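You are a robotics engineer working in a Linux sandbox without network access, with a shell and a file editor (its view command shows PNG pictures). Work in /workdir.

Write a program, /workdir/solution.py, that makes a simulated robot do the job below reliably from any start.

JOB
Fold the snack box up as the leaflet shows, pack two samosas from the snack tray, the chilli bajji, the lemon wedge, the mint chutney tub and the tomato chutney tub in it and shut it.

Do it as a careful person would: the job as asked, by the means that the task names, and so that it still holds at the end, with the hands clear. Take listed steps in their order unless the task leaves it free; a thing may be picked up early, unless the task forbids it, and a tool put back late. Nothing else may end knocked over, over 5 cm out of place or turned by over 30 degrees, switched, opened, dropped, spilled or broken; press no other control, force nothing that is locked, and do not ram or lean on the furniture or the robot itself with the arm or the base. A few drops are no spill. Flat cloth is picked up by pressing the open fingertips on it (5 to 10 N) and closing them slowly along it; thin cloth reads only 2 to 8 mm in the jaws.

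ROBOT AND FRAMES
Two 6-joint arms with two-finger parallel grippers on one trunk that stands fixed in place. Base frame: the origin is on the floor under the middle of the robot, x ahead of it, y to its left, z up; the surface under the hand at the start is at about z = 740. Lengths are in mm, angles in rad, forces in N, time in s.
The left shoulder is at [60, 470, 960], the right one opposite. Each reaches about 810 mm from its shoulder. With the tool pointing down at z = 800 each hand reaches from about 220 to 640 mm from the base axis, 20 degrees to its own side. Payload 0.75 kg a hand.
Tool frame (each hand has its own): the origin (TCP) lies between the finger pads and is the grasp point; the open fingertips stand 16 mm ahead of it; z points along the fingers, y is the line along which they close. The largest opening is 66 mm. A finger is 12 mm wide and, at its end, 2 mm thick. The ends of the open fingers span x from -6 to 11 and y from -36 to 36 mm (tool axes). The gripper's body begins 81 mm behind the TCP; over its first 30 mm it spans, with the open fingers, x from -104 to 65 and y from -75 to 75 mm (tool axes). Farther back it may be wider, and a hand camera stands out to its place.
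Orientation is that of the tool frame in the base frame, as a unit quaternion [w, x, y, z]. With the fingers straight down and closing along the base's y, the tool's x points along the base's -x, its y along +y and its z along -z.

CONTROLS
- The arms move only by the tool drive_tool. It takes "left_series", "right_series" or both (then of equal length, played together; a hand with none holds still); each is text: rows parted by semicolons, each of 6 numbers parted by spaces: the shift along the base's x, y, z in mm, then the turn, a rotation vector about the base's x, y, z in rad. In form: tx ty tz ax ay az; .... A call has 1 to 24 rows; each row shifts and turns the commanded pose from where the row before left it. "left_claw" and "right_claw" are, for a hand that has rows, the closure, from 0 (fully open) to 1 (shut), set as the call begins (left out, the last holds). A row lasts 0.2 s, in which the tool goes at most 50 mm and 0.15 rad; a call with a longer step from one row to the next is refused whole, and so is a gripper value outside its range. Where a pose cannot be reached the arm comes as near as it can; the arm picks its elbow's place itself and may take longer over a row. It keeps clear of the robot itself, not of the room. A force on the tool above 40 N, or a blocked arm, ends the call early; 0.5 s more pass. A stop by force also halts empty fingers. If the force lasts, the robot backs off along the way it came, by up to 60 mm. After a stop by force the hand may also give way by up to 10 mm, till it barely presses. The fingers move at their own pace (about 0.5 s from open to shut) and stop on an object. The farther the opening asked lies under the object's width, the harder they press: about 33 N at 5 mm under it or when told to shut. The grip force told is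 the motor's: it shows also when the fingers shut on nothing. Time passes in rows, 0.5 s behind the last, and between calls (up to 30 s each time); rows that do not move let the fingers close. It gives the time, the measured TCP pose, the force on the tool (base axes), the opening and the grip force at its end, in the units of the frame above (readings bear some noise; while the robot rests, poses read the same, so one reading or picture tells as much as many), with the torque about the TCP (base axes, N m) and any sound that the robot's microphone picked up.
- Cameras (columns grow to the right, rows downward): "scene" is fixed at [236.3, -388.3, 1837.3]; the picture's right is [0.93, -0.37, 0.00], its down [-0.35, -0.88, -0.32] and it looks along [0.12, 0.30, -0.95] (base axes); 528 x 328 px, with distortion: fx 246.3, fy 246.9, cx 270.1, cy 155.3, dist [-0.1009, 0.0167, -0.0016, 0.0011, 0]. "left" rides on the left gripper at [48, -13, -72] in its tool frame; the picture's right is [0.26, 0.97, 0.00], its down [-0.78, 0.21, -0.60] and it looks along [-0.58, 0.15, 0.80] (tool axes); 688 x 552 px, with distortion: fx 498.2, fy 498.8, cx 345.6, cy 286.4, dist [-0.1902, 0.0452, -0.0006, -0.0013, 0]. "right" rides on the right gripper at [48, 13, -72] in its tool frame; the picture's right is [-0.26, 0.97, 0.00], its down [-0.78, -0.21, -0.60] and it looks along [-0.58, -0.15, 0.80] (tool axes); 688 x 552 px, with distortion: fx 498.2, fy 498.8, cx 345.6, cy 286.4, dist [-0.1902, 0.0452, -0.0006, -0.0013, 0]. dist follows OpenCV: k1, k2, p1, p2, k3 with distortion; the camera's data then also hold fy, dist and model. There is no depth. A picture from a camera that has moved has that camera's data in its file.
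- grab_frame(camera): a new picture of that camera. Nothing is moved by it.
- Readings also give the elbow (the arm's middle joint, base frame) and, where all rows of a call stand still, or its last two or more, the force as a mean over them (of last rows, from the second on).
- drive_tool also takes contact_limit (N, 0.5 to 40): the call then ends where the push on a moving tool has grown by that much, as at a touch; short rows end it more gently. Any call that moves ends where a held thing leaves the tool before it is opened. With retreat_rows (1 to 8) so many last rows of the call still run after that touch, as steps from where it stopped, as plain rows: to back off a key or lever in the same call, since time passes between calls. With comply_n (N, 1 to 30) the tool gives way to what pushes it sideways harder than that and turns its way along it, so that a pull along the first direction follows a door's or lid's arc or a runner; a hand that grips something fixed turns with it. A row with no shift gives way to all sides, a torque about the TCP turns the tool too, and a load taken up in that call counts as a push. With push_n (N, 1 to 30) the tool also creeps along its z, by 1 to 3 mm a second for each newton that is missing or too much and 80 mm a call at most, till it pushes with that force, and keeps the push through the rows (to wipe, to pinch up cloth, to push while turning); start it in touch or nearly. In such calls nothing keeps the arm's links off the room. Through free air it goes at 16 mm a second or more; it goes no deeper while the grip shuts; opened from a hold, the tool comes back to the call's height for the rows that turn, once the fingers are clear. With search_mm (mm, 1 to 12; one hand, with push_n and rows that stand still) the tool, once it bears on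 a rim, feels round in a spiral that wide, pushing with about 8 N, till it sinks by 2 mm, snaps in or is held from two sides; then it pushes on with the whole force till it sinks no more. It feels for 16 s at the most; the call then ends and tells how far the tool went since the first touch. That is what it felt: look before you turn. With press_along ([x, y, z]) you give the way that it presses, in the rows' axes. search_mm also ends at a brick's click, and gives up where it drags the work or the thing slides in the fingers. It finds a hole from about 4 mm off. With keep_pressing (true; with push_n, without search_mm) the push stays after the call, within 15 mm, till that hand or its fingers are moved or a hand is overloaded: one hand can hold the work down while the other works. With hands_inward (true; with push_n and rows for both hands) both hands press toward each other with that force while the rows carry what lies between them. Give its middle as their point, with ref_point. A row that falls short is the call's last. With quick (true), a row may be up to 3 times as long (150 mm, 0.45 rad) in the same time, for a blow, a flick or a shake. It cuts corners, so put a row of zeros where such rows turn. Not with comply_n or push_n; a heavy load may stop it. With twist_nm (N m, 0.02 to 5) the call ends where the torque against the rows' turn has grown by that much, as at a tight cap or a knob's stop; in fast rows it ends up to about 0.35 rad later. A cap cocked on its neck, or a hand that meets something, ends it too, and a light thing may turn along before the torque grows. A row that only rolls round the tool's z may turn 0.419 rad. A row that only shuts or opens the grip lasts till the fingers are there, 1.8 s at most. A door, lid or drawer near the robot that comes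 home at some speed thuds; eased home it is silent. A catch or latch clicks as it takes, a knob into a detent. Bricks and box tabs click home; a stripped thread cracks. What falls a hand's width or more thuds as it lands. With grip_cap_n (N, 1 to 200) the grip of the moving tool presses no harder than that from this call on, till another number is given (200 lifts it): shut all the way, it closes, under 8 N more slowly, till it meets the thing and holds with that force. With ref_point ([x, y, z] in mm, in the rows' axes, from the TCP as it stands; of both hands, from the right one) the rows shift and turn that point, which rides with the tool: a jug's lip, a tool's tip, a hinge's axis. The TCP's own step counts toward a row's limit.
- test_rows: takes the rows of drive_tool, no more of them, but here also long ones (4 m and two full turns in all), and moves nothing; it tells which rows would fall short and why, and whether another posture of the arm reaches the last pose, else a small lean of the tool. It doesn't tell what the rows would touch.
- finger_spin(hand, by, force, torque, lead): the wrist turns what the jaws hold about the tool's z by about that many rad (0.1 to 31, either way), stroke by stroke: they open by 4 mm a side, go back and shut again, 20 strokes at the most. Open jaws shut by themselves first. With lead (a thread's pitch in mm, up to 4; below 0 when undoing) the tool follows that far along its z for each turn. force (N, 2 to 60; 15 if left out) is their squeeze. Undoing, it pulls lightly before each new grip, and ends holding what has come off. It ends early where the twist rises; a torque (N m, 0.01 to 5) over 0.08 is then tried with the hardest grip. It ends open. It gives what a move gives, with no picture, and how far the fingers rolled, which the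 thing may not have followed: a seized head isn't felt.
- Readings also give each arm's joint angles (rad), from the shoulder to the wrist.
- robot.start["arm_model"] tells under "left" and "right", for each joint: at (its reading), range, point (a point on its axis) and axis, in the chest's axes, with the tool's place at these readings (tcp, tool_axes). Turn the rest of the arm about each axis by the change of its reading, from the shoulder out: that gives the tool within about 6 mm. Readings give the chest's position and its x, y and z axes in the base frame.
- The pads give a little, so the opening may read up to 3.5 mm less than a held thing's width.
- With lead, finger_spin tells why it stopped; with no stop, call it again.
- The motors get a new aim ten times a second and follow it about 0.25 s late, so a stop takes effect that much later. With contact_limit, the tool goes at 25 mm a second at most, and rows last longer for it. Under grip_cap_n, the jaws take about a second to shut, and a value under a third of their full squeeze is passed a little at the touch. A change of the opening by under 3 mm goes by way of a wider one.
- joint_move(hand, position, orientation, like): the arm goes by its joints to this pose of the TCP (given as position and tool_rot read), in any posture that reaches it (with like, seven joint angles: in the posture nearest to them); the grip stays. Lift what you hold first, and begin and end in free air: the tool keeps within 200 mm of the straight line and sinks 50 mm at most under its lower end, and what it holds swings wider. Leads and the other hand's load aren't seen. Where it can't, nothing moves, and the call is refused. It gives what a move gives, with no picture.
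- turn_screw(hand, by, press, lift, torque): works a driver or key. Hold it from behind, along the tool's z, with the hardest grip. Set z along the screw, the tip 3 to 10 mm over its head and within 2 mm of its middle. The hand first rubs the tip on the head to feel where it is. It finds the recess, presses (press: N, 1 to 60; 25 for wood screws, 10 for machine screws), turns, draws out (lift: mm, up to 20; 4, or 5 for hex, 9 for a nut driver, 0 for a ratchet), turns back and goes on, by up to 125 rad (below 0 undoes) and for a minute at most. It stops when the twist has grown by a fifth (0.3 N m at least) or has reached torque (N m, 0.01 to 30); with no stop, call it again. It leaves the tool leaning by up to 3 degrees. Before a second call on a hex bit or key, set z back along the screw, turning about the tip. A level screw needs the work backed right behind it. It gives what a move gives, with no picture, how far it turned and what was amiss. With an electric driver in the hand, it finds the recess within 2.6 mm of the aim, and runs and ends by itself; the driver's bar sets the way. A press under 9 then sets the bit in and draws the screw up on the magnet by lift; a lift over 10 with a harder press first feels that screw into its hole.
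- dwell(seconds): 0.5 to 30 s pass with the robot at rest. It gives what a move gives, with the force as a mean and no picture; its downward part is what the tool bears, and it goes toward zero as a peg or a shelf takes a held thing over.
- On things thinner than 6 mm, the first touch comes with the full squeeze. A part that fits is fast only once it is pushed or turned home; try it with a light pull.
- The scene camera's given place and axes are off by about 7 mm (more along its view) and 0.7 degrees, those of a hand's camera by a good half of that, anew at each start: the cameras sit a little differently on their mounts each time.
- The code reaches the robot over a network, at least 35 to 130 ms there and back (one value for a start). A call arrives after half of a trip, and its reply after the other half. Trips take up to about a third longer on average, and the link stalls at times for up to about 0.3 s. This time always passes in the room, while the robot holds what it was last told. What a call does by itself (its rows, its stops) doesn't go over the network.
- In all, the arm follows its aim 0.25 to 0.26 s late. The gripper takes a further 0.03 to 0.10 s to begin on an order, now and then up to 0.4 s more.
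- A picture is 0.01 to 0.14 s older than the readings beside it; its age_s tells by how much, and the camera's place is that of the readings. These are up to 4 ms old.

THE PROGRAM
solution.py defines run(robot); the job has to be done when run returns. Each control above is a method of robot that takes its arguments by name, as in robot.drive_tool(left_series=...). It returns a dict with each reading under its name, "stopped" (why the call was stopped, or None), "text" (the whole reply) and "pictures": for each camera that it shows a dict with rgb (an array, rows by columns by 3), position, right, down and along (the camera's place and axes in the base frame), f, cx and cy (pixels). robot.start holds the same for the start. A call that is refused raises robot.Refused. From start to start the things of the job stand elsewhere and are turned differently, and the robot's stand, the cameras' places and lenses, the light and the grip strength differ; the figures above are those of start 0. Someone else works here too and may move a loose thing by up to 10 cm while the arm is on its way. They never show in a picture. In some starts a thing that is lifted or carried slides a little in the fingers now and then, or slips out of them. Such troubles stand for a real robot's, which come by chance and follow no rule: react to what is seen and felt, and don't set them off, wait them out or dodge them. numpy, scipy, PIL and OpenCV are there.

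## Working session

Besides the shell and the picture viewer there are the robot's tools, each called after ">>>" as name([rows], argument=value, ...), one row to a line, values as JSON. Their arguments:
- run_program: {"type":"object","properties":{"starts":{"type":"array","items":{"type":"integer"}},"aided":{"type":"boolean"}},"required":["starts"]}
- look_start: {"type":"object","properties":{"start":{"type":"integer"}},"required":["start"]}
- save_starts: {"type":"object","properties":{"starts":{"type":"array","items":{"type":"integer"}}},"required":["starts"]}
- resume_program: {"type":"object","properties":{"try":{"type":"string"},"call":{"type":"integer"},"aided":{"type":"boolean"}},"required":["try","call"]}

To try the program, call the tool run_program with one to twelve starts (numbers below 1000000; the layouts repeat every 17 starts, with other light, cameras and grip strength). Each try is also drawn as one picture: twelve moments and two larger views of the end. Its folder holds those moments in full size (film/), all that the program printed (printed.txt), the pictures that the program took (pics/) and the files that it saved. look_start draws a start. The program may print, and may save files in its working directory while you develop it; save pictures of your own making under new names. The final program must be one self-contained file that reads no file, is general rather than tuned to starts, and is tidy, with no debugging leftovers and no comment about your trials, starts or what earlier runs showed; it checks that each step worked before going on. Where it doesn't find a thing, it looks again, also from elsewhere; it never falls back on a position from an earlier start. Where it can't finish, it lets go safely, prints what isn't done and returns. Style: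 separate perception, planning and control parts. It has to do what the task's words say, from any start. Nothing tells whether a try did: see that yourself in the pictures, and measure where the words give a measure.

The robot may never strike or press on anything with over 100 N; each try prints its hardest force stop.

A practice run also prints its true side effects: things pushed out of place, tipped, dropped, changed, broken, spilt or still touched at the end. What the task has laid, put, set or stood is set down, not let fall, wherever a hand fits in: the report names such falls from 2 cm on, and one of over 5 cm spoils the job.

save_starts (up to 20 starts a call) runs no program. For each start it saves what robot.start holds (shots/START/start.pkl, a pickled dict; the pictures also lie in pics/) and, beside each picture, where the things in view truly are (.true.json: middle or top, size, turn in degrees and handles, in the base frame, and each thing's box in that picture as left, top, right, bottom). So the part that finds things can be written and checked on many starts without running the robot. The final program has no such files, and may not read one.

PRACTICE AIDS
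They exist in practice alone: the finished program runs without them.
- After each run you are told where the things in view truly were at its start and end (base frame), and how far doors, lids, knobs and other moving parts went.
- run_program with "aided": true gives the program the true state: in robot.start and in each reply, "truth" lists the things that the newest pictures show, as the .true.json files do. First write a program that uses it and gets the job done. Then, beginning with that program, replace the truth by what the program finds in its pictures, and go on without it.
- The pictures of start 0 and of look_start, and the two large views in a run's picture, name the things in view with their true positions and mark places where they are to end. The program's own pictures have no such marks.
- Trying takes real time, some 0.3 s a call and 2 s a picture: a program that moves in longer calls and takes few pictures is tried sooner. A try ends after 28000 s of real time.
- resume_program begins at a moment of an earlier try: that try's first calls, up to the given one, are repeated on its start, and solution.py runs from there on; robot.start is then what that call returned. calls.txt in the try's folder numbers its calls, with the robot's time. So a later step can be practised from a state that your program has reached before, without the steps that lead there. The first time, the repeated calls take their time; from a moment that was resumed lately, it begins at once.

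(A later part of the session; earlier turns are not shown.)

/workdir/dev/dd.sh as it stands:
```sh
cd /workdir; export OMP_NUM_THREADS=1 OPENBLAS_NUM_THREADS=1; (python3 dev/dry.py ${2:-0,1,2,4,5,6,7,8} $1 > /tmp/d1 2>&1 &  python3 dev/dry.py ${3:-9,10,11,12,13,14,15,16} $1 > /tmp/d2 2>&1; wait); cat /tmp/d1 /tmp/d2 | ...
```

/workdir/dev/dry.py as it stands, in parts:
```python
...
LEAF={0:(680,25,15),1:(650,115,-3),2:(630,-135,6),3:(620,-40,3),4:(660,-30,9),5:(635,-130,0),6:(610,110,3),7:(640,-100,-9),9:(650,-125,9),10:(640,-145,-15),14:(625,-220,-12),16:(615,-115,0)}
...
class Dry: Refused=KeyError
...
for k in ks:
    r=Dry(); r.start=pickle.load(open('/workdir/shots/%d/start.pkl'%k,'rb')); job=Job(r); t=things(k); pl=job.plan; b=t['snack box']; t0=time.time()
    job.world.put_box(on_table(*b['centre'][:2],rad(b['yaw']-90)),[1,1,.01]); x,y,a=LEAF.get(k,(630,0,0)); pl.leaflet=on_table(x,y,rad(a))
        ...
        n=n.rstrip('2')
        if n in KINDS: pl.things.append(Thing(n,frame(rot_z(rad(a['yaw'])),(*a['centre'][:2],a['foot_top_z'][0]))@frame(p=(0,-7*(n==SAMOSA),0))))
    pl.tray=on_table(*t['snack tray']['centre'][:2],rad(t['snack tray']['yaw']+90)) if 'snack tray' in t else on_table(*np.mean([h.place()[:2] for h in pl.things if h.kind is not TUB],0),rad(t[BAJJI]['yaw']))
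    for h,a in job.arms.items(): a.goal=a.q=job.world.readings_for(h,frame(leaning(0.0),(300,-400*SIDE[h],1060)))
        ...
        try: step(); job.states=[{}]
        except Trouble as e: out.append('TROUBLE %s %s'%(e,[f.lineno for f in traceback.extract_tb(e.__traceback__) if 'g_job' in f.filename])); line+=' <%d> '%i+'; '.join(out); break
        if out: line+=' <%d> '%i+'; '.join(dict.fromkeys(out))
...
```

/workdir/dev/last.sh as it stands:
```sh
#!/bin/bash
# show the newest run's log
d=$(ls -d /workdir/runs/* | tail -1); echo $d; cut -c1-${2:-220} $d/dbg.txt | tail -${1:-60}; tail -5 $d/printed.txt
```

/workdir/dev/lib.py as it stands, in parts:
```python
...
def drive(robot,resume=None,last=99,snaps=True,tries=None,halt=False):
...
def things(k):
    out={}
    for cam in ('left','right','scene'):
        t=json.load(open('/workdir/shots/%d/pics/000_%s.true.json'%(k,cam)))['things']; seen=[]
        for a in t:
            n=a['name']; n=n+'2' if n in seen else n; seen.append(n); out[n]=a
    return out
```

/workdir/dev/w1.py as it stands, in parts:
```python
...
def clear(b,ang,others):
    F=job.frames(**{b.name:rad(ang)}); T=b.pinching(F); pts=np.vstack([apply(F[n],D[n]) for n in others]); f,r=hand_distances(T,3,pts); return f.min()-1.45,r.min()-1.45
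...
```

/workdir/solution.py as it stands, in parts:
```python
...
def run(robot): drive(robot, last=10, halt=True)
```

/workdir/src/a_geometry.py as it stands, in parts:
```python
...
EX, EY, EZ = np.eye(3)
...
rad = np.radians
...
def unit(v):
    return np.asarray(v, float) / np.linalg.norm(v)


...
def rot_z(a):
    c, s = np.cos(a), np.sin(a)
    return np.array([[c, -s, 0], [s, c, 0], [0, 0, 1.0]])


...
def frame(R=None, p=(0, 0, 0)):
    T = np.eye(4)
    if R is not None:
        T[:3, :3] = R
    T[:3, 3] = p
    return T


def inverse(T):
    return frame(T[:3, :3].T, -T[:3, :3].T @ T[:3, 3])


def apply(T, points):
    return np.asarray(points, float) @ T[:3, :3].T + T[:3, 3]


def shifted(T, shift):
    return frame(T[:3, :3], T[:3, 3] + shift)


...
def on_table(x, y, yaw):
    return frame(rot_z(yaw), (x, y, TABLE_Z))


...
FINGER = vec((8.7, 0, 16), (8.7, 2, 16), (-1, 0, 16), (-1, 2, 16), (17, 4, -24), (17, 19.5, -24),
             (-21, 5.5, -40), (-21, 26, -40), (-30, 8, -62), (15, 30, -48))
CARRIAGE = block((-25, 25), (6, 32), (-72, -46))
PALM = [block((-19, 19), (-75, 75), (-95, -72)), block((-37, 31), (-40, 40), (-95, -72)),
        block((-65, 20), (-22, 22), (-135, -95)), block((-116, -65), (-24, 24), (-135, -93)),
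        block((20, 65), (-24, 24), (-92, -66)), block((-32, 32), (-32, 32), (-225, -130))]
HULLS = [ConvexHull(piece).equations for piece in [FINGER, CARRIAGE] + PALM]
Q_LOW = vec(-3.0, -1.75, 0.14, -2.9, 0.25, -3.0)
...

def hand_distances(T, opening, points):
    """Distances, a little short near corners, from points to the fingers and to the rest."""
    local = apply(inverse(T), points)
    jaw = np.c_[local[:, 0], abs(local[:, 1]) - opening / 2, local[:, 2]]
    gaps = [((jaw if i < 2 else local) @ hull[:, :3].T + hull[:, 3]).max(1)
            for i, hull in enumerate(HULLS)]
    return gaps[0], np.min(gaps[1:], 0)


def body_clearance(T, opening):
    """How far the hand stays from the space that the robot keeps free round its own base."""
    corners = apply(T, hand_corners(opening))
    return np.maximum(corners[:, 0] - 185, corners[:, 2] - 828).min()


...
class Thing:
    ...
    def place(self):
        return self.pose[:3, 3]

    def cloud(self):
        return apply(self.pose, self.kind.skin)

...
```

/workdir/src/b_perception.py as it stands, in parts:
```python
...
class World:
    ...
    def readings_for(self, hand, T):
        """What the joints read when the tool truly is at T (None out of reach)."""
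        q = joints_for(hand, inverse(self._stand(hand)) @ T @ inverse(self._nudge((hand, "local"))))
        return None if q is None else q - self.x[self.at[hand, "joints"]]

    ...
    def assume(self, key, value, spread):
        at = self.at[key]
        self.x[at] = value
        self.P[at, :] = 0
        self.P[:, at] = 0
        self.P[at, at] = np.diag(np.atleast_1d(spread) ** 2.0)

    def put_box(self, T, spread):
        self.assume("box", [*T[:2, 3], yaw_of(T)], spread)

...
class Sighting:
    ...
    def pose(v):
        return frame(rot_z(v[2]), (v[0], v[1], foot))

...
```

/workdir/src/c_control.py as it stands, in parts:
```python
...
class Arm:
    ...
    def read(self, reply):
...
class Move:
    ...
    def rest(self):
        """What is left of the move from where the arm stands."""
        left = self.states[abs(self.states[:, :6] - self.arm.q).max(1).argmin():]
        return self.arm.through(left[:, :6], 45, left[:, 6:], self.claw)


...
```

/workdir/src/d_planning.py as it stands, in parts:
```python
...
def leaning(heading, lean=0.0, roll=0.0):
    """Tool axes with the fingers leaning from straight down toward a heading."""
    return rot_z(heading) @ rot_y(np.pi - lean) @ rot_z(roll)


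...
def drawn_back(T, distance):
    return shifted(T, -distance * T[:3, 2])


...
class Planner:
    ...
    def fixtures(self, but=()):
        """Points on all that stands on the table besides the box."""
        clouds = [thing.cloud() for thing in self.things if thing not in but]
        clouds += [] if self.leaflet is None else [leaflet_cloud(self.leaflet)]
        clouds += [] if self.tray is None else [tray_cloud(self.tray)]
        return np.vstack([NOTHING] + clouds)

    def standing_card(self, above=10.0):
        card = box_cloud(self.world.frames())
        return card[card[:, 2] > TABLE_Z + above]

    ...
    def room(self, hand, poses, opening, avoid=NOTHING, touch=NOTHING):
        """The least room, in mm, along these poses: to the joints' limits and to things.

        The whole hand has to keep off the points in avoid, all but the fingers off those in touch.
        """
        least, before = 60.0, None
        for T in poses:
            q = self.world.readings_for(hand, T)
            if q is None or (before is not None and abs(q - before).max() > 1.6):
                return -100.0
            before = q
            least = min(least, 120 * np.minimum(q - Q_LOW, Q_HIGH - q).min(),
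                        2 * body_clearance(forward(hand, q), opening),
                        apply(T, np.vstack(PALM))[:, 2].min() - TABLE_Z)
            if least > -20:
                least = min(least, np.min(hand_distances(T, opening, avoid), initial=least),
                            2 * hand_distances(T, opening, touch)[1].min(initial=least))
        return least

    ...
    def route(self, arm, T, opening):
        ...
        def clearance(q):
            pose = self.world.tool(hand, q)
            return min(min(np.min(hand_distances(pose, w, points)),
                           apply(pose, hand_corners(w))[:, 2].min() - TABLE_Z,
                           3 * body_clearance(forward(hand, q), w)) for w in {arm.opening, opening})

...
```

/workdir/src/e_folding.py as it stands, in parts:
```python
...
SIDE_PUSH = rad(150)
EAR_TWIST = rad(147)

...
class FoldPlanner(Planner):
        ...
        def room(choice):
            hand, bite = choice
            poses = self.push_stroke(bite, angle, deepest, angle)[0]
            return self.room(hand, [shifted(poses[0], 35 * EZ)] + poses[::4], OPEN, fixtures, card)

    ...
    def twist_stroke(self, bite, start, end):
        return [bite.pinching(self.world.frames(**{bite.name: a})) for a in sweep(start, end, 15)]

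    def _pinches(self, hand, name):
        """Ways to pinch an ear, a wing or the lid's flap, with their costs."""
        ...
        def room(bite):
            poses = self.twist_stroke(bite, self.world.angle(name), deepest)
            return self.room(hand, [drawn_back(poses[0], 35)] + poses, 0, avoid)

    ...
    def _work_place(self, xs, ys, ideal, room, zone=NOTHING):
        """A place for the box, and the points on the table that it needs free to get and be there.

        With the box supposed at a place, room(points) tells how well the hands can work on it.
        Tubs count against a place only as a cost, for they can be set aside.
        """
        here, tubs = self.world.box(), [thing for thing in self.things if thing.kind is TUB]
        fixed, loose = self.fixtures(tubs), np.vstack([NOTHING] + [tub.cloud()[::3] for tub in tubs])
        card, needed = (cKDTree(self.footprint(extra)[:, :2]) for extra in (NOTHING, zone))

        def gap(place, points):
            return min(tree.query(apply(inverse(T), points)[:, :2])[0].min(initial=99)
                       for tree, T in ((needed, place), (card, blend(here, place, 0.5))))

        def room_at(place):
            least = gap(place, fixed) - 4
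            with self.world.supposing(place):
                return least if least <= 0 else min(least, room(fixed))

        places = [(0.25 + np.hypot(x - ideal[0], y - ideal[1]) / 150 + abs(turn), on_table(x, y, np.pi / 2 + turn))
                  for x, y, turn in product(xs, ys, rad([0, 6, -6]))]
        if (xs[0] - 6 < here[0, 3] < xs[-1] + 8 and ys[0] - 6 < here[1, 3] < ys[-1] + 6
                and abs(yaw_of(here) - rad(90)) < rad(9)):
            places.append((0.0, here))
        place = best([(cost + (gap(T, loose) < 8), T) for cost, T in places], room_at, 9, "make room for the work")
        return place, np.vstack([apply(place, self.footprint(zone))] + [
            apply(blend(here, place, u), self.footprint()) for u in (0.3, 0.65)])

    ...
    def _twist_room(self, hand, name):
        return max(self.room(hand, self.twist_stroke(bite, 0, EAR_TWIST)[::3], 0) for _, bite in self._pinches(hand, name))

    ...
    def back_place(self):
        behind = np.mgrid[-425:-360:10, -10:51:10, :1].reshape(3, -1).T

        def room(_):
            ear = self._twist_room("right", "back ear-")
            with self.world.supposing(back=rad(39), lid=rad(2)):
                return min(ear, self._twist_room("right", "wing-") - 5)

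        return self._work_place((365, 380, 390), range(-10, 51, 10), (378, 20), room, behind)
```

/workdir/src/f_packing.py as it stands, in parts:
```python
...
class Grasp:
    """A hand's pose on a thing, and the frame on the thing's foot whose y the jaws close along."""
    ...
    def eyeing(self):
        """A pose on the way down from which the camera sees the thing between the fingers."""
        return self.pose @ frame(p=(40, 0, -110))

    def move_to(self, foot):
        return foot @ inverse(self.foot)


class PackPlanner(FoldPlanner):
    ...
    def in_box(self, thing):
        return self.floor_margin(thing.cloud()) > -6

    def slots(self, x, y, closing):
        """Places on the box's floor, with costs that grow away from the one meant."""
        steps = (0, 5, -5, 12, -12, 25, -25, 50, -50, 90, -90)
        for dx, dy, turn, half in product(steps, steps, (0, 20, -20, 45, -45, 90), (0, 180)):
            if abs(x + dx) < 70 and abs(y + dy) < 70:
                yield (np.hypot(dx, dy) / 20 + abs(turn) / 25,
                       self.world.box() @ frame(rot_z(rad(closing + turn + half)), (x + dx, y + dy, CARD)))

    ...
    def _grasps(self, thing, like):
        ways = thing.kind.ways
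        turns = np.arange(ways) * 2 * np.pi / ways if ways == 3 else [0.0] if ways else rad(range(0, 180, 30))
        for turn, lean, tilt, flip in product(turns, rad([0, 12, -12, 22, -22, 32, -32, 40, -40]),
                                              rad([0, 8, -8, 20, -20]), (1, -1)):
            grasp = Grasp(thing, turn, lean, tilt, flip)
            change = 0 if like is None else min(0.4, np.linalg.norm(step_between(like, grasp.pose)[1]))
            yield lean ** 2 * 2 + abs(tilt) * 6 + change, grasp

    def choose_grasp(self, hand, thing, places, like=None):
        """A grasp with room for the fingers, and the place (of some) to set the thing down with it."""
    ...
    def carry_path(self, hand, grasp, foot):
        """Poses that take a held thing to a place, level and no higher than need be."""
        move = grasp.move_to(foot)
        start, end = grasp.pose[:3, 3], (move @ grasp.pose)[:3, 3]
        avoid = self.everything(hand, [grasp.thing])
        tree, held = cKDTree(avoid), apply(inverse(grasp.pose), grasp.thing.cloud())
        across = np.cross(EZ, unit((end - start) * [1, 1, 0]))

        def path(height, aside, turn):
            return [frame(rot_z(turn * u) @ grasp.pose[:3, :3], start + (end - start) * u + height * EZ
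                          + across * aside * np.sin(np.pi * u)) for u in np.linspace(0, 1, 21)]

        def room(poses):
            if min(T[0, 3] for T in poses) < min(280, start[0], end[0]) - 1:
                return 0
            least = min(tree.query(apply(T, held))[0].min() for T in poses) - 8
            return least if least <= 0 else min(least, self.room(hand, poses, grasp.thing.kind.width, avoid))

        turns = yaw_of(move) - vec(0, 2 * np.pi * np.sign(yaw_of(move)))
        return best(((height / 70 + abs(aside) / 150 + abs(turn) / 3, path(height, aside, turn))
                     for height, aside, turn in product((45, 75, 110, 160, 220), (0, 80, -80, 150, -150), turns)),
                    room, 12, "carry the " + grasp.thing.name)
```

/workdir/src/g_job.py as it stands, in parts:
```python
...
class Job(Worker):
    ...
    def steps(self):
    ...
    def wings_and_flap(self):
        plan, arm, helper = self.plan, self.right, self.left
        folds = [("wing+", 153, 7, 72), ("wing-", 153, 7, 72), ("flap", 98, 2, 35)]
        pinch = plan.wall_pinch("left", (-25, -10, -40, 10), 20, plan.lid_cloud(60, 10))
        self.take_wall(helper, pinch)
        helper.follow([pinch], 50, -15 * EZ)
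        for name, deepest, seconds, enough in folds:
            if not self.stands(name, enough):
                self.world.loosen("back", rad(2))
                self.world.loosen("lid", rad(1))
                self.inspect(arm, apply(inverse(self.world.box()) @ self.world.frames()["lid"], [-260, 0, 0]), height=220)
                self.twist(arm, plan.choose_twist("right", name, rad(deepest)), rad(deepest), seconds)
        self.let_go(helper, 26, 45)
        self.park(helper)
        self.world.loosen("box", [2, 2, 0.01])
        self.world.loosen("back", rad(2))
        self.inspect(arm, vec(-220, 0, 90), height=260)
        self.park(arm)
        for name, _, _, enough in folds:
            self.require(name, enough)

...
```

```bash
cd /workdir; kill -- -$(cat /tmp/bash_jobs.1000/a3b6508dd47e/pid); cat > dev/pk.py <<'E'
import sys
ARGS=sys.argv[1:]; sys.argv=['x','8','1']
src=open('/workdir/dev/dry.py').read(); exec(src[:src.index("ks=[")])
def scene(k,box=(380,20,90)):
    global job
    r=Dry(); r.start=pickle.load(open('/workdir/shots/%d/start.pkl'%k,'rb')); job=Job(r); t=things(k); pl=job.plan
    job.world.put_box(on_table(*box[:2],rad(box[2])),[1,1,.01]); x,y,a=LEAF.get(k,(630,0,0)); pl.leaflet=on_table(x,y,rad(a))
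    for n,a in t.items():
        n=n.rstrip('2')
        if n in KINDS: pl.things.append(Thing(n,frame(rot_z(rad(a['yaw'])),(*a['centre'][:2],a['foot_top_z'][0]))@frame(p=(0,-7*(n==SAMOSA),0))))
    pl.tray=on_table(*t['snack tray']['centre'][:2],rad(t['snack tray']['yaw']+90)) if 'snack tray' in t else on_table(*np.mean([h.place()[:2] for h in pl.things if h.kind is not TUB],0),rad(t[BAJJI]['yaw']))
    for h,a in job.arms.items(): a.goal=a.q=job.world.readings_for(h,frame(leaning(0.0),(300,-400*SIDE[h],1060)))
    for n in CREASES: job.world.assume(n,rad({'back':39,'lid':2,'flap':52,'back ear+':85,'back ear-':85}.get(n,89)),.01)
    return job
E
cat > /tmp/t.py <<'E'
exec(open('/workdir/dev/pk.py').read())
job=scene(8); pl=job.plan; B=job.world.box()
tub=[t for t in pl.things if t.name==MINT][0]; avoid=np.vstack([pl.standing_card()])
for slot in ((-56,-35),(-56,35),(-45,-35),(45,-35),(45,35)):
  for lean in (0,12,22,32):
    row=[]
    for cl in range(0,360,30):
        r=[]
        for flip in (1,-1):
            g=Grasp(tub,0,rad(lean),0,flip); T=g.move_to(B@frame(rot_z(rad(cl)),(*slot,CARD)))@g.pose
            r.append(pl.room('right',[T,shifted(T,65*EZ),drawn_back(T,60)],60,avoid))
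        row.append('%4.0f'%max(r))
    print(slot,lean,' '.join(row))
E
python3 /tmp/t.py
```

```text
(-56, -35) 0   12   10   15   -7  -10    4   12   10   15   -7  -10    4
(-56, -35) 12   -7   12   18   -3  -14   -0   11    8   10  -14 -100 -100
(-56, -35) 22 -100   -6   16    0  -17   -9    9    4    6 -100 -100 -100
(-56, -35) 32 -100 -100   14    2  -22  -21    6   -4   -0 -100 -100 -100
(-56, 35) 0   12    4  -10   -7   15   10   12    4  -10   -7   15   10
(-56, 35) 12   11    6   -3  -14   10    8   11   -0  -14   -3   18   14
(-56, 35) 22   -6    4   -0  -20    6    4    9   -9  -17    0 -100 -100
(-56, 35) 32 -100    1    1  -25    1  -26    6  -21  -22  -29 -100 -100
(-45, -35) 0   12   11   19    6    6    8   12   11   19    6    6    8
(-45, -35) 12 -100    8   20    8    4    7   11    6   14  -18 -100 -100
(-45, -35) 22 -100 -100   19    9    3    4    9    5    6 -100 -100 -100
(-45, -35) 32 -100 -100   16   11    1    0    6    1  -21 -100 -100 -100
(45, -35) 0 -100 -100 -100 -100 -100 -100 -100 -100 -100 -100 -100 -100
(45, -35) 12 -100 -100 -100 -100  -39  -34 -100 -100 -100 -100 -100 -100
(45, -35) 22 -100 -100 -100  -25    4   13    8 -100 -100 -100 -100 -100
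(45, -35) 32 -100 -100 -100  -20    4   15    6  -31 -100 -100 -100 -100
(45, 35) 0 -100 -100 -100 -100 -100 -100 -100 -100 -100 -100 -100 -100
(45, 35) 12 -100 -100 -100  -14    1    6   11    9 -100 -100 -100 -100
(45, 35) 22 -100 -100 -100  -18    4    5    9   15 -100 -100 -100 -100
(45, 35) 32 -100 -100 -100  -20    3    1    6   15 -100 -100 -100 -100
```

```bash
cd /workdir; grep -n "hand_distances" src/*.py dev/*.py | cut -c1-150; python3 - <<'E'
p='src/a_geometry.py'; s=open(p).read()
a=s.index('def hand_distances'); b=s.index('def body_clearance')
s=s[:a]+'''def hand_distances(T, opening, points):
    """Least distances, a little short near corners and 40 at most, to the fingers and to the rest."""
    local = apply(inverse(T), points)
    local = local[(abs(local - [-25, 0, -105]) < [131, 115, 161]).all(1)]
    jaw = np.c_[local[:, 0], abs(local[:, 1]) - opening / 2, local[:, 2]]
    gaps = [(hull[:, :3] @ (jaw if i < 2 else local).T + hull[:, 3:]).max(0).min(initial=40.0)
            for i, hull in enumerate(HULLS)]
    return gaps[0], min(gaps[1:])


'''+s[b:]
s=s.replace("HULLS = [ConvexHull(piece).equations for piece in [FINGER, CARRIAGE] + PALM]","HULLS = [np.unique(ConvexHull(piece).equations.round(6), axis=0) for piece in [FINGER, CARRIAGE] + PALM]")
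open(p,'w').write(s)
p='src/d_planning.py'; s=open(p).read()
s=s.replace('''                least = min(least, np.min(hand_distances(T, opening, avoid), initial=least),
                            2 * hand_distances(T, opening, touch)[1].min(initial=least))''','''                least = min(least, *hand_distances(T, opening, avoid), 2 * hand_distances(T, opening, touch)[1])
            if least <= 0:
                break''').replace("            if least > -20:\n","            if least > 0:\n").replace("min(min(np.min(hand_distances(pose, w, points)),","min(min(*hand_distances(pose, w, points),")
open(p,'w').write(s)
p='src/f_packing.py'; s=open(p).read()
s=s.replace("rot_z(rad(closing + turn + half))","rot_z(rad(closing - 90 + turn + half))")
s=s.replace('''            return [frame(rot_z(turn * u) @ grasp.pose[:3, :3], start + (end - start) * u + height * EZ
                          + across * aside * np.sin(np.pi * u)) for u in np.linspace(0, 1, 21)]''','''            return [frame(rot_z(turn * u) @ grasp.pose[:3, :3],
                          start + (end - start) * u + across * aside * np.sin(np.pi * u)
                          + min(height, 45 + 1.5 * length * u, 72 + 0.9 * length * (1 - u)) * EZ)
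                    for u in np.linspace(0, 1, 21)]''').replace("        across = np.cross(EZ, unit((end - start) * [1, 1, 0]))\n","        across, length = np.cross(EZ, unit((end - start) * [1, 1, 0])), np.linalg.norm(end - start)\n").replace("(45, 75, 110, 160, 220)","(45, 78, 110, 160, 220)")
open(p,'w').write(s)
E
sed -i 's/np.min(hand_distances(/min(hand_distances(/g' dev/dry.py
cat > /tmp/t.py <<'E'
exec(open('/workdir/dev/pk.py').read())
import cProfile,pstats
verbose=True
def go(k):
    job=scene(k); t0=time.time(); line=''
    for i in range(11,18):
        out.clear()
        try: job.steps()[i][1]()
        except Trouble as e: out.append('TROUBLE %s'%e)
        line+=' <%d> '%i+'; '.join(o for o in dict.fromkeys(out) if 'look at' not in o)
    print(k,'%.0fs'%(time.time()-t0),line.replace(' the',''))
    print('  ',[(t.name[:3],*apply(inverse(job.world.box()),t.place())[:2].round().astype(int).tolist()) for t in job.plan.things],flush=True)
for k in ARGS: cProfile.run('go(%s)'%k,'/tmp/prof')
pstats.Stats('/tmp/prof').sort_stats('cumtime').print_stats(22)
E
OMP_NUM_THREADS=1 python3 /tmp/t.py 1 4 | cut -c1-700
```

```text
src/a_geometry.py:193:def hand_distances(T, opening, points):
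src/d_planning.py:200:                least = min(least, np.min(hand_distances(T, opening, avoid), initial=least),
src/d_planning.py:201:                            2 * hand_distances(T, opening, touch)[1].min(initial=least))
src/d_planning.py:232:            return min(min(np.min(hand_distances(pose, w, points)),
dev/dry.py:23:        oa=job.plan.other_arm(a.hand); near=min(np.min(hand_distances(T,a.opening,oa)) for T in Ts); fx=job.plan.fixtures(); fix=min(np.
dev/w1.py:7:    F=job.frames(**{b.name:rad(ang)}); T=b.pinching(F); pts=np.vstack([apply(F[n],D[n]) for n in others]); f,r=hand_distances(T,3,pts); re
1 5s  <11> move samosa(7,0.0); carry samosa(12,1.6) <12> move samosa(7,0.0); carry samosa(12,2.4) <13> move chilli bajji(7,0.1); carry chilli bajji(12,1.3) <14> move lemon wedge(7,0.0); carry lemon wedge(12,1.9) <15> move mint chutney (7,0.0); carry mint chutney(8,4.3) <16> move tomato chutne(7,0.0); carry tomato chutn(10,4.6) <17> swing lid(39,0.0); tuck flap in(40,0.0); take hold of box(16,0.4)
   [('sam', 45, -41), ('sam', 45, 27), ('chi', -5, -32), ('lem', -5, 50), ('min', -56, -35), ('tom', -56, 35)]
4 6s  <11> move samosa(5,0.1); carry samosa(10,1.6) <12> move samosa(2,2.5); TROUBLE found no way to carry samosa <13> move chilli bajji(7,0.1); carry chilli bajji(12,1.2) <14> move lemon wedge(7,0.0); carry lemon wedge(12,2.0) <15> move mint chutney (7,0.0); carry mint chutney(12,4.1) <16> move tomato chutne(7,0.0); carry tomato chutn(12,4.0) <17> swing lid(39,0.0); tuck flap in(40,0.0); take hold of box(16,0.4)
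   [('sam', 339, -376), ('sam', 45, -41), ('chi', -5, -32), ('lem', -5, 50), ('min', -56, -35), ('tom', -56, 35)]
Tue Dec 22 14:21:08 2026    /tmp/prof

         5259697 function calls (5254517 primitive calls) in 6.383 seconds

   Ordered by: cumulative time
   List reduced from 366 to 22 due to restriction <22>

   ncalls  tottime  percall  cumtime  percall filename:lineno(function)
        1    0.000    0.000    6.385    6.385 {built-in method builtins.exec}
        1    0.000    0.000    6.385    6.385 <string>:1(<module>)
        1    0.000    0.000    6.385    6.385 /tmp/t.py:4(go)
        6    0.002    0.000    5.791    0.965 /workdir/src/g_job.py:631(pack)
        6    0.000    0.000    5.685    0.947 /workdir/src/g_job.py:221(move_thing)
        6    0.002    0.000    4.233    0.705 /workdir/src/g_job.py:196(home_in)
       12    0.012    0.001    3.837    0.320 /workdir/src/f_packing.py:69(choose_grasp)
       28    0.080    0.003    2.936    0.105 /workdir/src/d_planning.py:137(best)
     4209    0.030    0.000    1.682    0.000 /workdir/src/d_planning.py:185(room)
    65352    0.034    0.000    1.604    0.000 /workdir/src/f_packing.py:84(room)
     8397    0.496    0.000    1.299    0.000 /workdir/src/a_geometry.py:193(hand_distances)
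113834/108864    0.021    0.000    1.284    0.000 {built-in method builtins.min}
    10584    0.652    0.000    1.209    0.000 /workdir/src/f_packing.py:74(room_for_thing)
       27    0.000    0.000    1.014    0.038 /workdir/src/g_job.py:41(travel)
        6    0.003    0.000    0.844    0.141 /workdir/src/f_packing.py:98(carry_path)
      140    0.001    0.000    0.733    0.005 /workdir/src/f_packing.py:112(room)
       27    0.001    0.000    0.665    0.025 /workdir/src/d_planning.py:224(route)
        1    0.000    0.000    0.590    0.590 /workdir/src/g_job.py:639(shut)
     3080    0.517    0.000    0.585    0.000 /workdir/src/f_packing.py:115(<genexpr>)
     3612    0.009    0.000    0.570    0.000 /workdir/src/f_packing.py:60(_grasps)
     1147    0.001    0.000    0.555    0.000 /workdir/src/d_planning.py:231(clearance)
       45    0.003    0.000    0.530    0.012 /workdir/src/d_planning.py:237(spare)
```

```bash
cd /workdir; cat > /tmp/t2.py <<'E'
exec(open('/workdir/dev/pk.py').read())
job=scene(4); pl=job.plan; B=job.world.box(); job.steps()[11][1]()
th=[t for t in pl.things if t.name==SAMOSA and not pl.in_box(t)][0]; avoid=np.vstack([pl.fixtures([th]),pl.standing_card()]); own=th.cloud()
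for c,g in sorted(pl._grasps(th,None),key=lambda p:p[0]):
    r=[pl.room('left',[T],66,avoid,own) for T in (g.eyeing(),drawn_back(g.pose,30),g.pose,shifted(g.pose,70*EZ))]
    if min(r[1:3])>-5: print('%.2f'%c,np.round(r),np.degrees(job.world.readings_for('left',g.pose)).round(), g.pose[:3,2].round(2))
g,f=pl.choose_grasp('left',th,list(pl.slots(45,34,90))); print(inverse(B)@f, np.degrees(job.world.readings_for('left',g.move_to(f)@g.pose)).round(),np.degrees(job.world.readings_for('left',g.pose)).round())
E
OMP_NUM_THREADS=1 python3 /tmp/t2.py
```

```text
0.62 [ 6.  8. -5.  4.] [  7.  69.  37.   6.  42. 169.] [ 0.5 -0.1 -0.8]
0.97 [-0. 20.  6. 21.] [  7.  64.  49.  11.  27. -16.] [ 0.6 -0.2 -0.8]
0.97 [19. 17.  2. 14.] [  7.  64.  52.  12.  25. 163.] [ 0.6 -0.2 -0.8]
1.46 [29. 15. -3. 11.] [10. 68. 37. -6. 42. -4.] [ 0.5 -0.  -0.8]
1.46 [19. 12. -5.  9.] [  5.  69.  36.  17.  45. 163.] [ 0.5 -0.2 -0.8]
1.81 [-7. 15. 10. 25.] [ 9. 62. 53. -6. 24. -4.] [ 0.7 -0.1 -0.8]
1.81 [13. 21.  6. 22.] [  5.  64.  50.  26.  30. -26.] [ 0.6 -0.3 -0.8]
1.81 [38. 22.  7. 24.] [  5.  63.  52.  28.  29. 152.] [ 0.6 -0.3 -0.8]
2.72 [40. 13. -3. 11.] [ 16.  68.  38. -27.  44. -99.] [ 0.6  0.2 -0.8]
2.72 [33. 13. -3. 10.] [ 15.  69.  37. -27.  44.  80.] [ 0.6  0.2 -0.8]
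2.72 [34. 18.  2. 16.] [ 14.  66.  43. -25.  40.   8.] [ 0.6  0.1 -0.8]
2.72 [ 5.  9.  2. -7.] [  14.   65.   46.  -27.   38. -171.] [ 0.6  0.1 -0.8]
3.07 [40. 13. -1. 14.] [ 18.  68.  43. -43.  42. -84.] [ 0.6  0.3 -0.7]
3.07 [28. 14. -1. 14.] [ 18.  67.  43. -42.  42.  95.] [ 0.6  0.3 -0.7]
3.07 [ 6. 18. 14. 30.] [ 13.  60.  58. -36.  24.  19.] [ 0.7  0.1 -0.7]
3.07 [28. 14.  4.  8.] [  13.   60.   60.  -38.   23. -159.] [ 0.7  0.1 -0.7]
3.07 [38. 19.  5. 20.] [  1.  65.  48.  43.  37. -35.] [ 0.6 -0.4 -0.7]
3.07 [40. 18.  7. 23.] [  1.  64.  51.  45.  36. 143.] [ 0.6 -0.4 -0.7]AttributeError: 'NoneType' object has no attribute 'degrees'

The above exception was the direct cause of the following exception:

Traceback (most recent call last):
  File "/tmp/t2.py", line 7, in <module>
    g,f=pl.choose_grasp('left',th,list(pl.slots(45,34,90))); print(inverse(B)@f, np.degrees(job.world.readings_for('left',g.move_to(f)@g.pose)).round(),np.degrees(job.world.readings_for('left',g.pose)).round())
                                                                                                                                                        ~~~~~~~~~~^^^^^^^^^^^^^^^^^^^^^^^^^^^^^^^^^^^^^^^
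TypeError: loop of ufunc does not support argument 0 of type NoneType which has no callable degrees method
```

```bash
cd /workdir; python3 - <<'E'
p='src/d_planning.py'; s=open(p).read()
s=s.replace('''            if least > 0:
                least = min(least, *hand_distances(T, opening, avoid), 2 * hand_distances(T, opening, touch)[1])
            if least <= 0:
                break''','''            if least < -10:
                break
            least = min(least, *hand_distances(T, opening, avoid), 2 * hand_distances(T, opening, touch)[1])''')
open(p,'w').write(s)
p='src/f_packing.py'; s=open(p).read()
s=s.replace("rad([0, 12, -12, 22, -22, 32, -32, 40, -40])","rad([0, 12, -12, 22, -22, 30, -30, 38, -38, 44, -44])").replace("[:120]","[:200]")
open(p,'w').write(s)
E
OMP_NUM_THREADS=1 python3 /tmp/t.py 4 | head -2 | cut -c1-700;  time dev/dd.sh 17
```

```text
4 33s  <11> move samosa(5,0.1); carry samosa(10,1.6) <12> move samosa(4,3.0); carry samosa(12,1.6) <13> move chilli bajji(7,0.1); carry chilli bajji(12,1.2) <14> move lemon wedge(7,1.8); carry lemon wedge(12,2.3) <15> move mint chutney (7,0.0); carry mint chutney(12,4.1) <16> move tomato chutne(2,0.2); carry tomato chutn(12,3.0) <17> swing lid(39,0.0); tuck flap in(40,0.0); take hold of box(16,0.4)
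   [('sam', 45, -41), ('sam', 20, 41), ('chi', -5, -32), ('lem', -30, 25), ('min', -56, -35), ('tom', -51, 35)]
0 13s  <2> move the mint chutney (7,1.2); carry the mint chutney(12,1.2); BRING [430.  30.] 90 <5> BRING [365.  20.] 90 <11> carry the samosa(12,1.1) <12> carry the samosa(12,1.5) <13> carry the chilli bajji(12,2.5) <14> carry the lemon wedge(12,1.5) <15> carry the mint chutney(12,2.6) <16> carry the tomato chutn(12,3.4)
1 13s  <2> BRING [430.  40.] 90 <11> carry the samosa(12,1.6) <12> carry the samosa(12,2.4) <13> carry the chilli bajji(12,1.3) <14> carry the lemon wedge(12,1.9) <15> carry the mint chutney(12,3.0) <16> carry the tomato chutn(10,4.6)
2 12s  <2> BRING [430.  20.] 90 <11> carry the samosa(12,1.7) <12> carry the samosa(12,2.1) <13> carry the chilli bajji(12,1.4) <14> carry the lemon wedge(12,1.3) <15> carry the mint chutney(12,3.9) <16> carry the tomato chutn(12,3.6)
4 34s  <2> BRING [430.  20.] 90 <11> move the samosa(5,0.1); carry the samosa(10,1.6) <12> move the samosa(3,3.0); carry the samosa(12,1.6) <13> carry the chilli bajji(12,1.2) <14> move the lemon wedge(7,1.8); carry the lemon wedge(12,2.3) <15> carry the mint chutney(12,4.1) <16> move the tomato chutne(2,0.2); carry the tomato chutn(12,3.0)
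5 12s  <2> make room for the work(9,1.2); move the tomato chutne(7,3.0); carry the tomato chutn(12,1.2); BRING [430.  20.] 90 <11> carry the samosa(12,1.1) <12> carry the samosa(12,1.4) <13> carry the chilli bajji(12,2.8) <14> carry the lemon wedge(12,1.9) <15> carry the mint chutney(12,4.4) <16> carry the tomato chutn(12,3.7)
6 11s  <2> BRING [430.  20.] 90 <8> move the tomato chutne(7,1.2); carry the tomato chutn(12,1.2) <11> carry the samosa(12,2.2) <12> carry the samosa(12,1.9) <13> carry the chilli bajji(12,2.1) <14> carry the lemon wedge(12,1.1) <15> carry the mint chutney(12,4.1) <16> carry the tomato chutn(12,4.4)
7 11s  <2> BRING [430. -40.] 90 <5> BRING [365. -50.] 90 <8> BRING [380.  20.] 90 <11> carry the samosa(12,1.1) <12> carry the samosa(12,1.4) <13> carry the chilli bajji(12,2.5) <14> carry the lemon wedge(12,1.5) <15> carry the mint chutney(11,3.8) <16> carry the tomato chutn(12,4.0)
8 9s  <8> BRING [380.  20.] 96 <11> carry the samosa(12,1.4) <12> carry the samosa(12,2.5) <13> carry the chilli bajji(12,1.1) <14> carry the lemon wedge(11,2.1) <15> carry the mint chutney(12,3.5) <16> carry the tomato chutn(12,4.2)
9 12s  <2> BRING [430. -20.] 90 <5> BRING [365. -50.] 90 <8> BRING [380.  20.] 90 <11> carry the samosa(12,2.4) <12> carry the samosa(12,1.6) <13> carry the chilli bajji(12,1.6) <14> carry the lemon wedge(12,1.6) <15> carry the mint chutney(12,2.7) <16> carry the tomato chutn(12,3.3)
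10 13s  <8> BRING [365.  20.] 84 <11> carry the samosa(12,1.8) <12> carry the samosa(12,2.1) <13> carry the chilli bajji(12,1.4) <14> carry the lemon wedge(12,1.4) <15> carry the mint chutney(12,4.0) <16> carry the tomato chutn(1,3.2)
11 12s  <2> BRING [430.  20.] 90 <11> carry the samosa(12,1.2) <12> carry the samosa(12,1.6) <13> carry the chilli bajji(12,3.0) <14> carry the lemon wedge(12,2.0) <15> carry the mint chutney(11,2.8) <16> carry the tomato chutn(12,2.4)
12 14s  <2> BRING [422.   0.] 90 <11> carry the samosa(12,1.6) <12> carry the samosa(12,1.9) <13> carry the chilli bajji(12,1.2) <14> carry the lemon wedge(5,2.2) <15> carry the mint chutney(12,3.3) <16> carry the tomato chutn(12,3.8)
13 13s  <2> BRING [430.  20.] 90 <5> BRING [380.   0.] 90 <11> carry the samosa(12,1.5) <12> carry the samosa(12,2.4) <13> carry the chilli bajji(12,1.2) <14> carry the lemon wedge(12,2.0) <15> carry the mint chutney(12,2.7) <16> carry the tomato chutn(12,3.8)
14 11s  <2> BRING [430.  10.] 90 <11> carry the samosa(12,1.5) <12> carry the samosa(12,1.8) <13> carry the chilli bajji(12,1.2) <14> carry the lemon wedge(12,2.0) <15> carry the mint chutney(12,3.8) <16> carry the tomato chutn(12,4.2)
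15 6s  <2> BRING [430.  20.] 90 <8> BRING [390.  50.] 96; turn the back ear(5,0.6) <10> TROUBLE found no way to turn the wing [621]
16 7s  <2> BRING [422.  60.] 90 <8> move the mint chutney (7,2.1); carry the mint chutney(6,1.5); BRING [390.  50.] 96; turn the back ear(5,0.6) <10> TROUBLE found no way to turn the wing [621]Exception ignored on flushing sys.stdout:
BrokenPipeError: [Errno 32] Broken pipe

real	1m56.942s
user	2m58.658s
sys	0m0.318s
```

```bash
cd /workdir; python3 - <<'E'
p='src/e_folding.py'; s=open(p).read()
s=s.replace('''        return max(self.room(hand, self.twist_stroke(bite, 0, EAR_TWIST)[::3], 0) for _, bite in self._pinches(hand, name))''','''        strokes = (self.twist_stroke(bite, 0, TWIST) for _, bite in self._pinches(hand, name))
        return max(self.room(hand, [drawn_back(poses[0], 35)] + poses[::2], 0) for poses in strokes)''').replace("EAR_TWIST = rad(147)","TWIST = rad(150)").replace("range(-10, 51, 10), (378, 20)","range(-10, 41, 10), (378, 20)").replace("cost + (gap(T, loose) < 8)","cost + 0.5 * (gap(T, loose) < 8)")
open(p,'w').write(s)
p='src/g_job.py'; s=open(p).read()
s=s.replace("EAR_TWIST","TWIST").replace('("wing+", 153, 7, 72), ("wing-", 153, 7, 72)','("wing+", 152, 7, 72), ("wing-", 152, 7, 72)')
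open(p,'w').write(s)
p='src/f_packing.py'; s=open(p).read()
s=s.replace("def path(height, aside, turn):","def path(height, rise, aside, turn):").replace("45 + 1.5 * length * u,","45 + rise * length * u,").replace("path(height, aside, turn))\n                     for height, aside, turn in product((45, 78, 110, 160, 220), (0, 80, -80, 150, -150), turns)),","path(height, rise, aside, turn))\n                     for height, rise, aside, turn in\n                     product((45, 78, 110, 160, 220), (10, 1), (0, 80, -80, 150, -150), turns)),")
open(p,'w').write(s)
E
dev/dd.sh 17 0,5,10 15,16,6 | sed 's/<1[1-6]> carry the [a-z ]*(12,[0-9.]*)//g'
cat > solution.py <<'E'
exec(open('/workdir/dev/lib.py').read())
def run(robot): drive(robot, resume=('042',3), halt=True)
E
```

```text
0 13s  <2> move the mint chutney (7,1.2); carry the mint chutney(12,1.2); BRING [430.  30.] 90 <5> BRING [365.  20.] 90      
5 12s  <2> move the tomato chutne(7,3.0); carry the tomato chutn(12,1.2); BRING [430.  20.] 90      
10 12s  <8> BRING [365.  20.] 84      <16> carry the tomato chutn(8,3.2)
15 12s  <2> BRING [430.  20.] 90 <8> move the mint chutney (7,1.2) <11> carry the samosa(6,1.5)     
16 11s  <2> BRING [422.  60.] 90 <8> move the mint chutney (7,2.1); carry the mint chutney(12,1.5); BRING [380.  20.] 90      
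6 11s  <2> BRING [430.  20.] 90 <8> move the tomato chutne(7,1.2); carry the tomato chutn(12,1.2)      
```

>>> resume_program(try="042_start8", call=96, aided=true)

```text
start 8: the program ran to its end; ended at 451 s after 88 calls; force stops 0; side effects: none; picture: runs/043_start8/film.png
truly, at the start (base frame, mm): snack box middle [422.0, 31.0, 741.0], turned 177.0 degrees; samosa middle [569.0, 425.0, 762.0], turned 92.0 degrees; snack box inside top [422.0, 29.0, 743.0], turned 177.0 degrees; samosa middle [505.0, 446.0, 762.0], turned 152.0 degrees; chilli bajji middle [412.0, 405.0, 756.0], turned -178.0 degrees; lemon wedge middle [405.0, 462.0, 755.0], turned -168.0 degrees; mint chutney tub middle [642.0, -427.0, 755.0], turned 151.0 degrees; tomato chutney tub middle [315.0, -388.0, 755.0], turned 179.0 degrees; snack box right back ear middle [295.0, -83.0, 741.0], turned to 0.0 degrees (shut 90.0, open 0.0); snack box back wall middle [415.0, -90.0, 741.0], turned to -0.0 degrees (shut 90.0, open 0.0); snack box right lid wing middle [298.0, -203.0, 741.0], turned to 0.0 degrees (shut 90.0, open 0.0); snack box lid middle [409.0, -205.0, 741.0], turned to 0.0 degrees (shut 90.0, open 0.0); snack box right side middle [301.0, 37.0, 741.0], turned to 0.0 degrees (shut 90.0, open 0.0); snack box left back ear middle [536.0, -96.0, 741.0], turned to 0.0 degrees (shut 90.0, open 0.0); snack box left lid wing middle [520.0, -214.0, 741.0], turned to 0.0 degrees (shut 90.0, open 0.0); snack box left side middle [542.0, 24.0, 741.0], turned to 0.0 degrees (shut 90.0, open 0.0)
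truly, at the end (base frame, mm): snack box middle [403.0, 15.0, 741.0], turned 178.0 degrees; samosa middle [569.0, 425.0, 762.0], turned 92.0 degrees; snack box inside top [403.0, 13.0, 743.0], turned 178.0 degrees; chilli bajji middle [412.0, 405.0, 756.0], turned -178.0 degrees; mint chutney tub middle [642.0, -427.0, 755.0], turned 151.0 degrees; tomato chutney tub middle [315.0, -388.0, 755.0], turned 179.0 degrees; snack box lid flap middle [391.0, -333.0, 742.0], turned to 0.1 degrees (shut 90.0, open 0.0); snack tray middle [476.0, 436.0, 746.0], turned 92.0 degrees; snack box right lid wing middle [284.0, -221.0, 742.0], turned to 0.1 degrees (shut 90.0, open 0.0); snack box lid middle [395.0, -222.0, 742.0], turned to -0.1 degrees (shut 90.0, open 0.0); snack box inner wall middle [407.0, 142.0, 813.0], turned to 1.4 degrees (shut 90.0, open 0.0); snack box wall top middle [407.0, 135.0, 787.0], turned to 10.2 degrees (shut 90.0, open 0.0); snack box left lid wing middle [506.0, -229.0, 742.0], turned to 1.2 degrees (shut 90.0, open 0.0); snack box right front ear middle [326.0, 111.0, 776.0], turned to 89.8 degrees (shut 90.0, open 0.0); snack box front wall middle [407.0, 122.0, 763.0], turned to 62.1 degrees (shut 90.0, open 0.0); snack box right back ear middle [292.0, -102.0, 763.0], turned to -0.9 degrees (shut 90.0, open 0.0)
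truly, parts that move: snack box right back ear turns from 90 (shut) to 0 (open) degrees: 0 at the start, -3.1 to 0.1 on the way, -0.9 at the end; snack box back wall turns from 90 (shut) to 0 (open) degrees: -0 at the start, -0.3 to 10.9 on the way, 0.1 at the end; snack box right lid wing turns from 90 (shut) to 0 (open) degrees: 0 at the start, 0 to 0.1 on the way, 0.1 at the end; snack box lid turns from 90 (shut) to 0 (open) degrees: 0 at the start, -0.1 to 1 on the way, -0.1 at the end; snack box right side turns from 90 (shut) to 0 (open) degrees: 0 at the start, 0 to 136 on the way, 64 at the end; snack box left back ear turns from 90 (shut) to 0 (open) degrees: 0 at the start, -6.8 to 0.5 on the way, -0.7 at the end; snack box left lid wing turns from 90 (shut) to 0 (open) degrees: 0 at the start, 0 to 1.4 on the way, 1.2 at the end; snack box left side turns from 90 (shut) to 0 (open) degrees: 0 at the start, 0 to 137.8 on the way, 64.8 at the end
```

```bash
cd /workdir; dev/last.sh 130 200 | grep -v "best look"
```

```text
/workdir/runs/043_start8
[96] ==== STEP 3 fold both sides up wall 0 cpu 1
[96] best push a side up room 16 cost 0.31
[96] best hold the box down room 20 cost 0.15
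[98] hold r [-31.   0.   3.] lag [ 0.5 -0.5  1. ] ex [ -1.   0. -19.] w 0.0 sq 26
[100] look l 84/90 at 388 19 89 err -2.3 -0.6 0.2 side+=78 side-=16 | Rside=80 Lside=16
[105] pushed l [ 44. -39.  31.] lag [ 0.8  5.5 -8. ] ex [-3.  0. -9.] w 66.0 sq 0
[114] look l 141/143 at 388 19 90 err -2.3 -0.7 -0.7 side-=79 | Lside=81
[115] ==== STEP 4 turn the front ears in wall 69 cpu 2
[115] best make room for the work room 9 cost 0.00
[115] best turn the front ear room 18 cost 0.00
[115] best hold the box down room 20 cost 0.16
[117] hold r [-41.   1.   3.] lag [ 0.8 -1.1  0.6] ex [ -0.   0. -15.] w 0.0 sq 25
[119] look l 134/139 at 388 19 90 err -2.4 0.2 -0.7  | 
[123] pinch l [127. 103.  31.] lag [-0.3  0.3  0.1] ex [0. 1. 0.] w 1.5 sq 34
[125] pinch l [62. 88. 35.] lag [ 3.  -0.7 -0.3] ex [2. 0. 1.] w 2.0 sq 33
[134] best turn the front ear room 23 cost 0.56
[134] best hold the box down room 20 cost 0.15
[136] hold r [-40.   1.   3.] lag [ 0.2 -1.3  0.6] ex [ -0.  -0. -16.] w 0.0 sq 26
[138] look l 85/152 at 388 19 89 err -3.2 -1.9 0.2 fear+=91 | Rside=77 Rfear=88
[141] pinch l [ 127. -100.   30.] lag [-0.4 -2.9  1.4] ex [-0. -1.  1.] w 1.7 sq 33
[143] pinch l [ 56. -77.  32.] lag [ 8.9 -9.2  2.2] ex [4. 1. 4.] w 2.1 sq 33
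[154] look l 136/162 at 388 19 89 err -2.3 -1.5 0.5 side+=76 fear-=91 | Lfear=88
[155] ==== STEP 5 fold the front wall up and over wall 206 cpu 4
[155] best make room for the work room 9 cost 0.00
[155] best get under the blank's end room 20 cost 0.00
[157] look l 115/129 at 388 19 89 err -2.3 -1.5 0.4  | 
[158] best take hold of the box room 18 cost 0.00
[160] look l 36/40 at 388 18 89 err -2.6 -1.5 0.5  | 
[164] pinch r [ 20. 101.  21.] lag [-0.1  0.5  0.2] ex [ 1. -0. -1.] w 1.6 sq 33
[166] under l [160.   1.  22.] lag [-0.2 -1.1  0.4] ex [-1. -1. -1.] w 66.2 sq 0
[170] best hold the box down room 20 cost 0.49
[172] hold r [-74.   1.   4.] lag [-0.6 -1.1 -0.3] ex [  3.   0. -22.] w 0.1 sq 26
[174] lifted l [ 45. -12.  52.] lag [-17.4  11.8 -13.3] ex [ -6.  -5. -23.] w 66.2 sq 0
[183] look l 69/112 at 382 19 90 err -1.5 7.3 1.5 f=64 top=8 inner=-3 | top=10 f=62 Lfear=90 Rside=64 Lside=65
[184] CRASH Traceback (most recent call last):
  File "<string>", line 85, in drive
  File "/workdir/src/g_job.py", line 515, in front_wall
    self.require("top", 30)
    ~~~~~~~~~~~~^^^^^^^^^^^
  File "/workdir/src/g_job.py", line 341, in require
    raise Trouble("the %s stands at only %.0f degrees" % (name, np.degrees(self.world.angle(name))))
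<run_path>.Trouble: the top stands at only 8 degrees
```

```bash
cd /workdir; ls runs/043_start8 runs/043_start8/film; cat dev/sh.py; python3 dev/sh.py r043 2 1 138 157 160 183
```

```text
runs/043_start8:
100.jpg
114.jpg
119.jpg
138.jpg
154.jpg
157.jpg
160.jpg
183.jpg
calls.txt
dbg.txt
film
film.png
pics
printed.txt
s03.pkl
s04.pkl
s05.pkl
solution.py

runs/043_start8/film:
00_0s.png
01_26s.png
02_45s.png
03_70s.png
04_98s.png
05_132s.png
06_157s.png
07_204s.png
08_255s.png
09_318s.png
10_377s.png
11_451s.png
import sys,glob,cv2,numpy as np,os
# sh.py [run] cols scale names...
a=sys.argv[1:]
d=sorted(glob.glob('/workdir/runs/*'))[-1]
if not a[0].isdigit(): d=glob.glob('/workdir/runs/'+a.pop(0)[1:]+'*')[0]
cols=int(a[0]); sc=float(a[1]); ims=[]
for n in a[2:]:
    for f in sorted(glob.glob(d+'/'+n+('' if '.' in n else '.jpg'))):
        i=cv2.resize(cv2.imread(f),None,fx=sc,fy=sc,interpolation=cv2.INTER_AREA if sc<1 else cv2.INTER_CUBIC); cv2.putText(i,os.path.basename(f)[:-4],(4,16),0,.55,(0,255,255),1,cv2.LINE_AA); ims.append(i)
H=max(i.shape[0] for i in ims);W=max(i.shape[1] for i in ims); S=np.zeros((H*-(-len(ims)//cols),W*cols,3),np.uint8)
for k,i in enumerate(ims): S[k//cols*H:k//cols*H+i.shape[0],k%cols*W:k%cols*W+i.shape[1]]=i
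cv2.imwrite('/workdir/v/a.png',S); print(S.shape)
(1104, 1376, 3)
```

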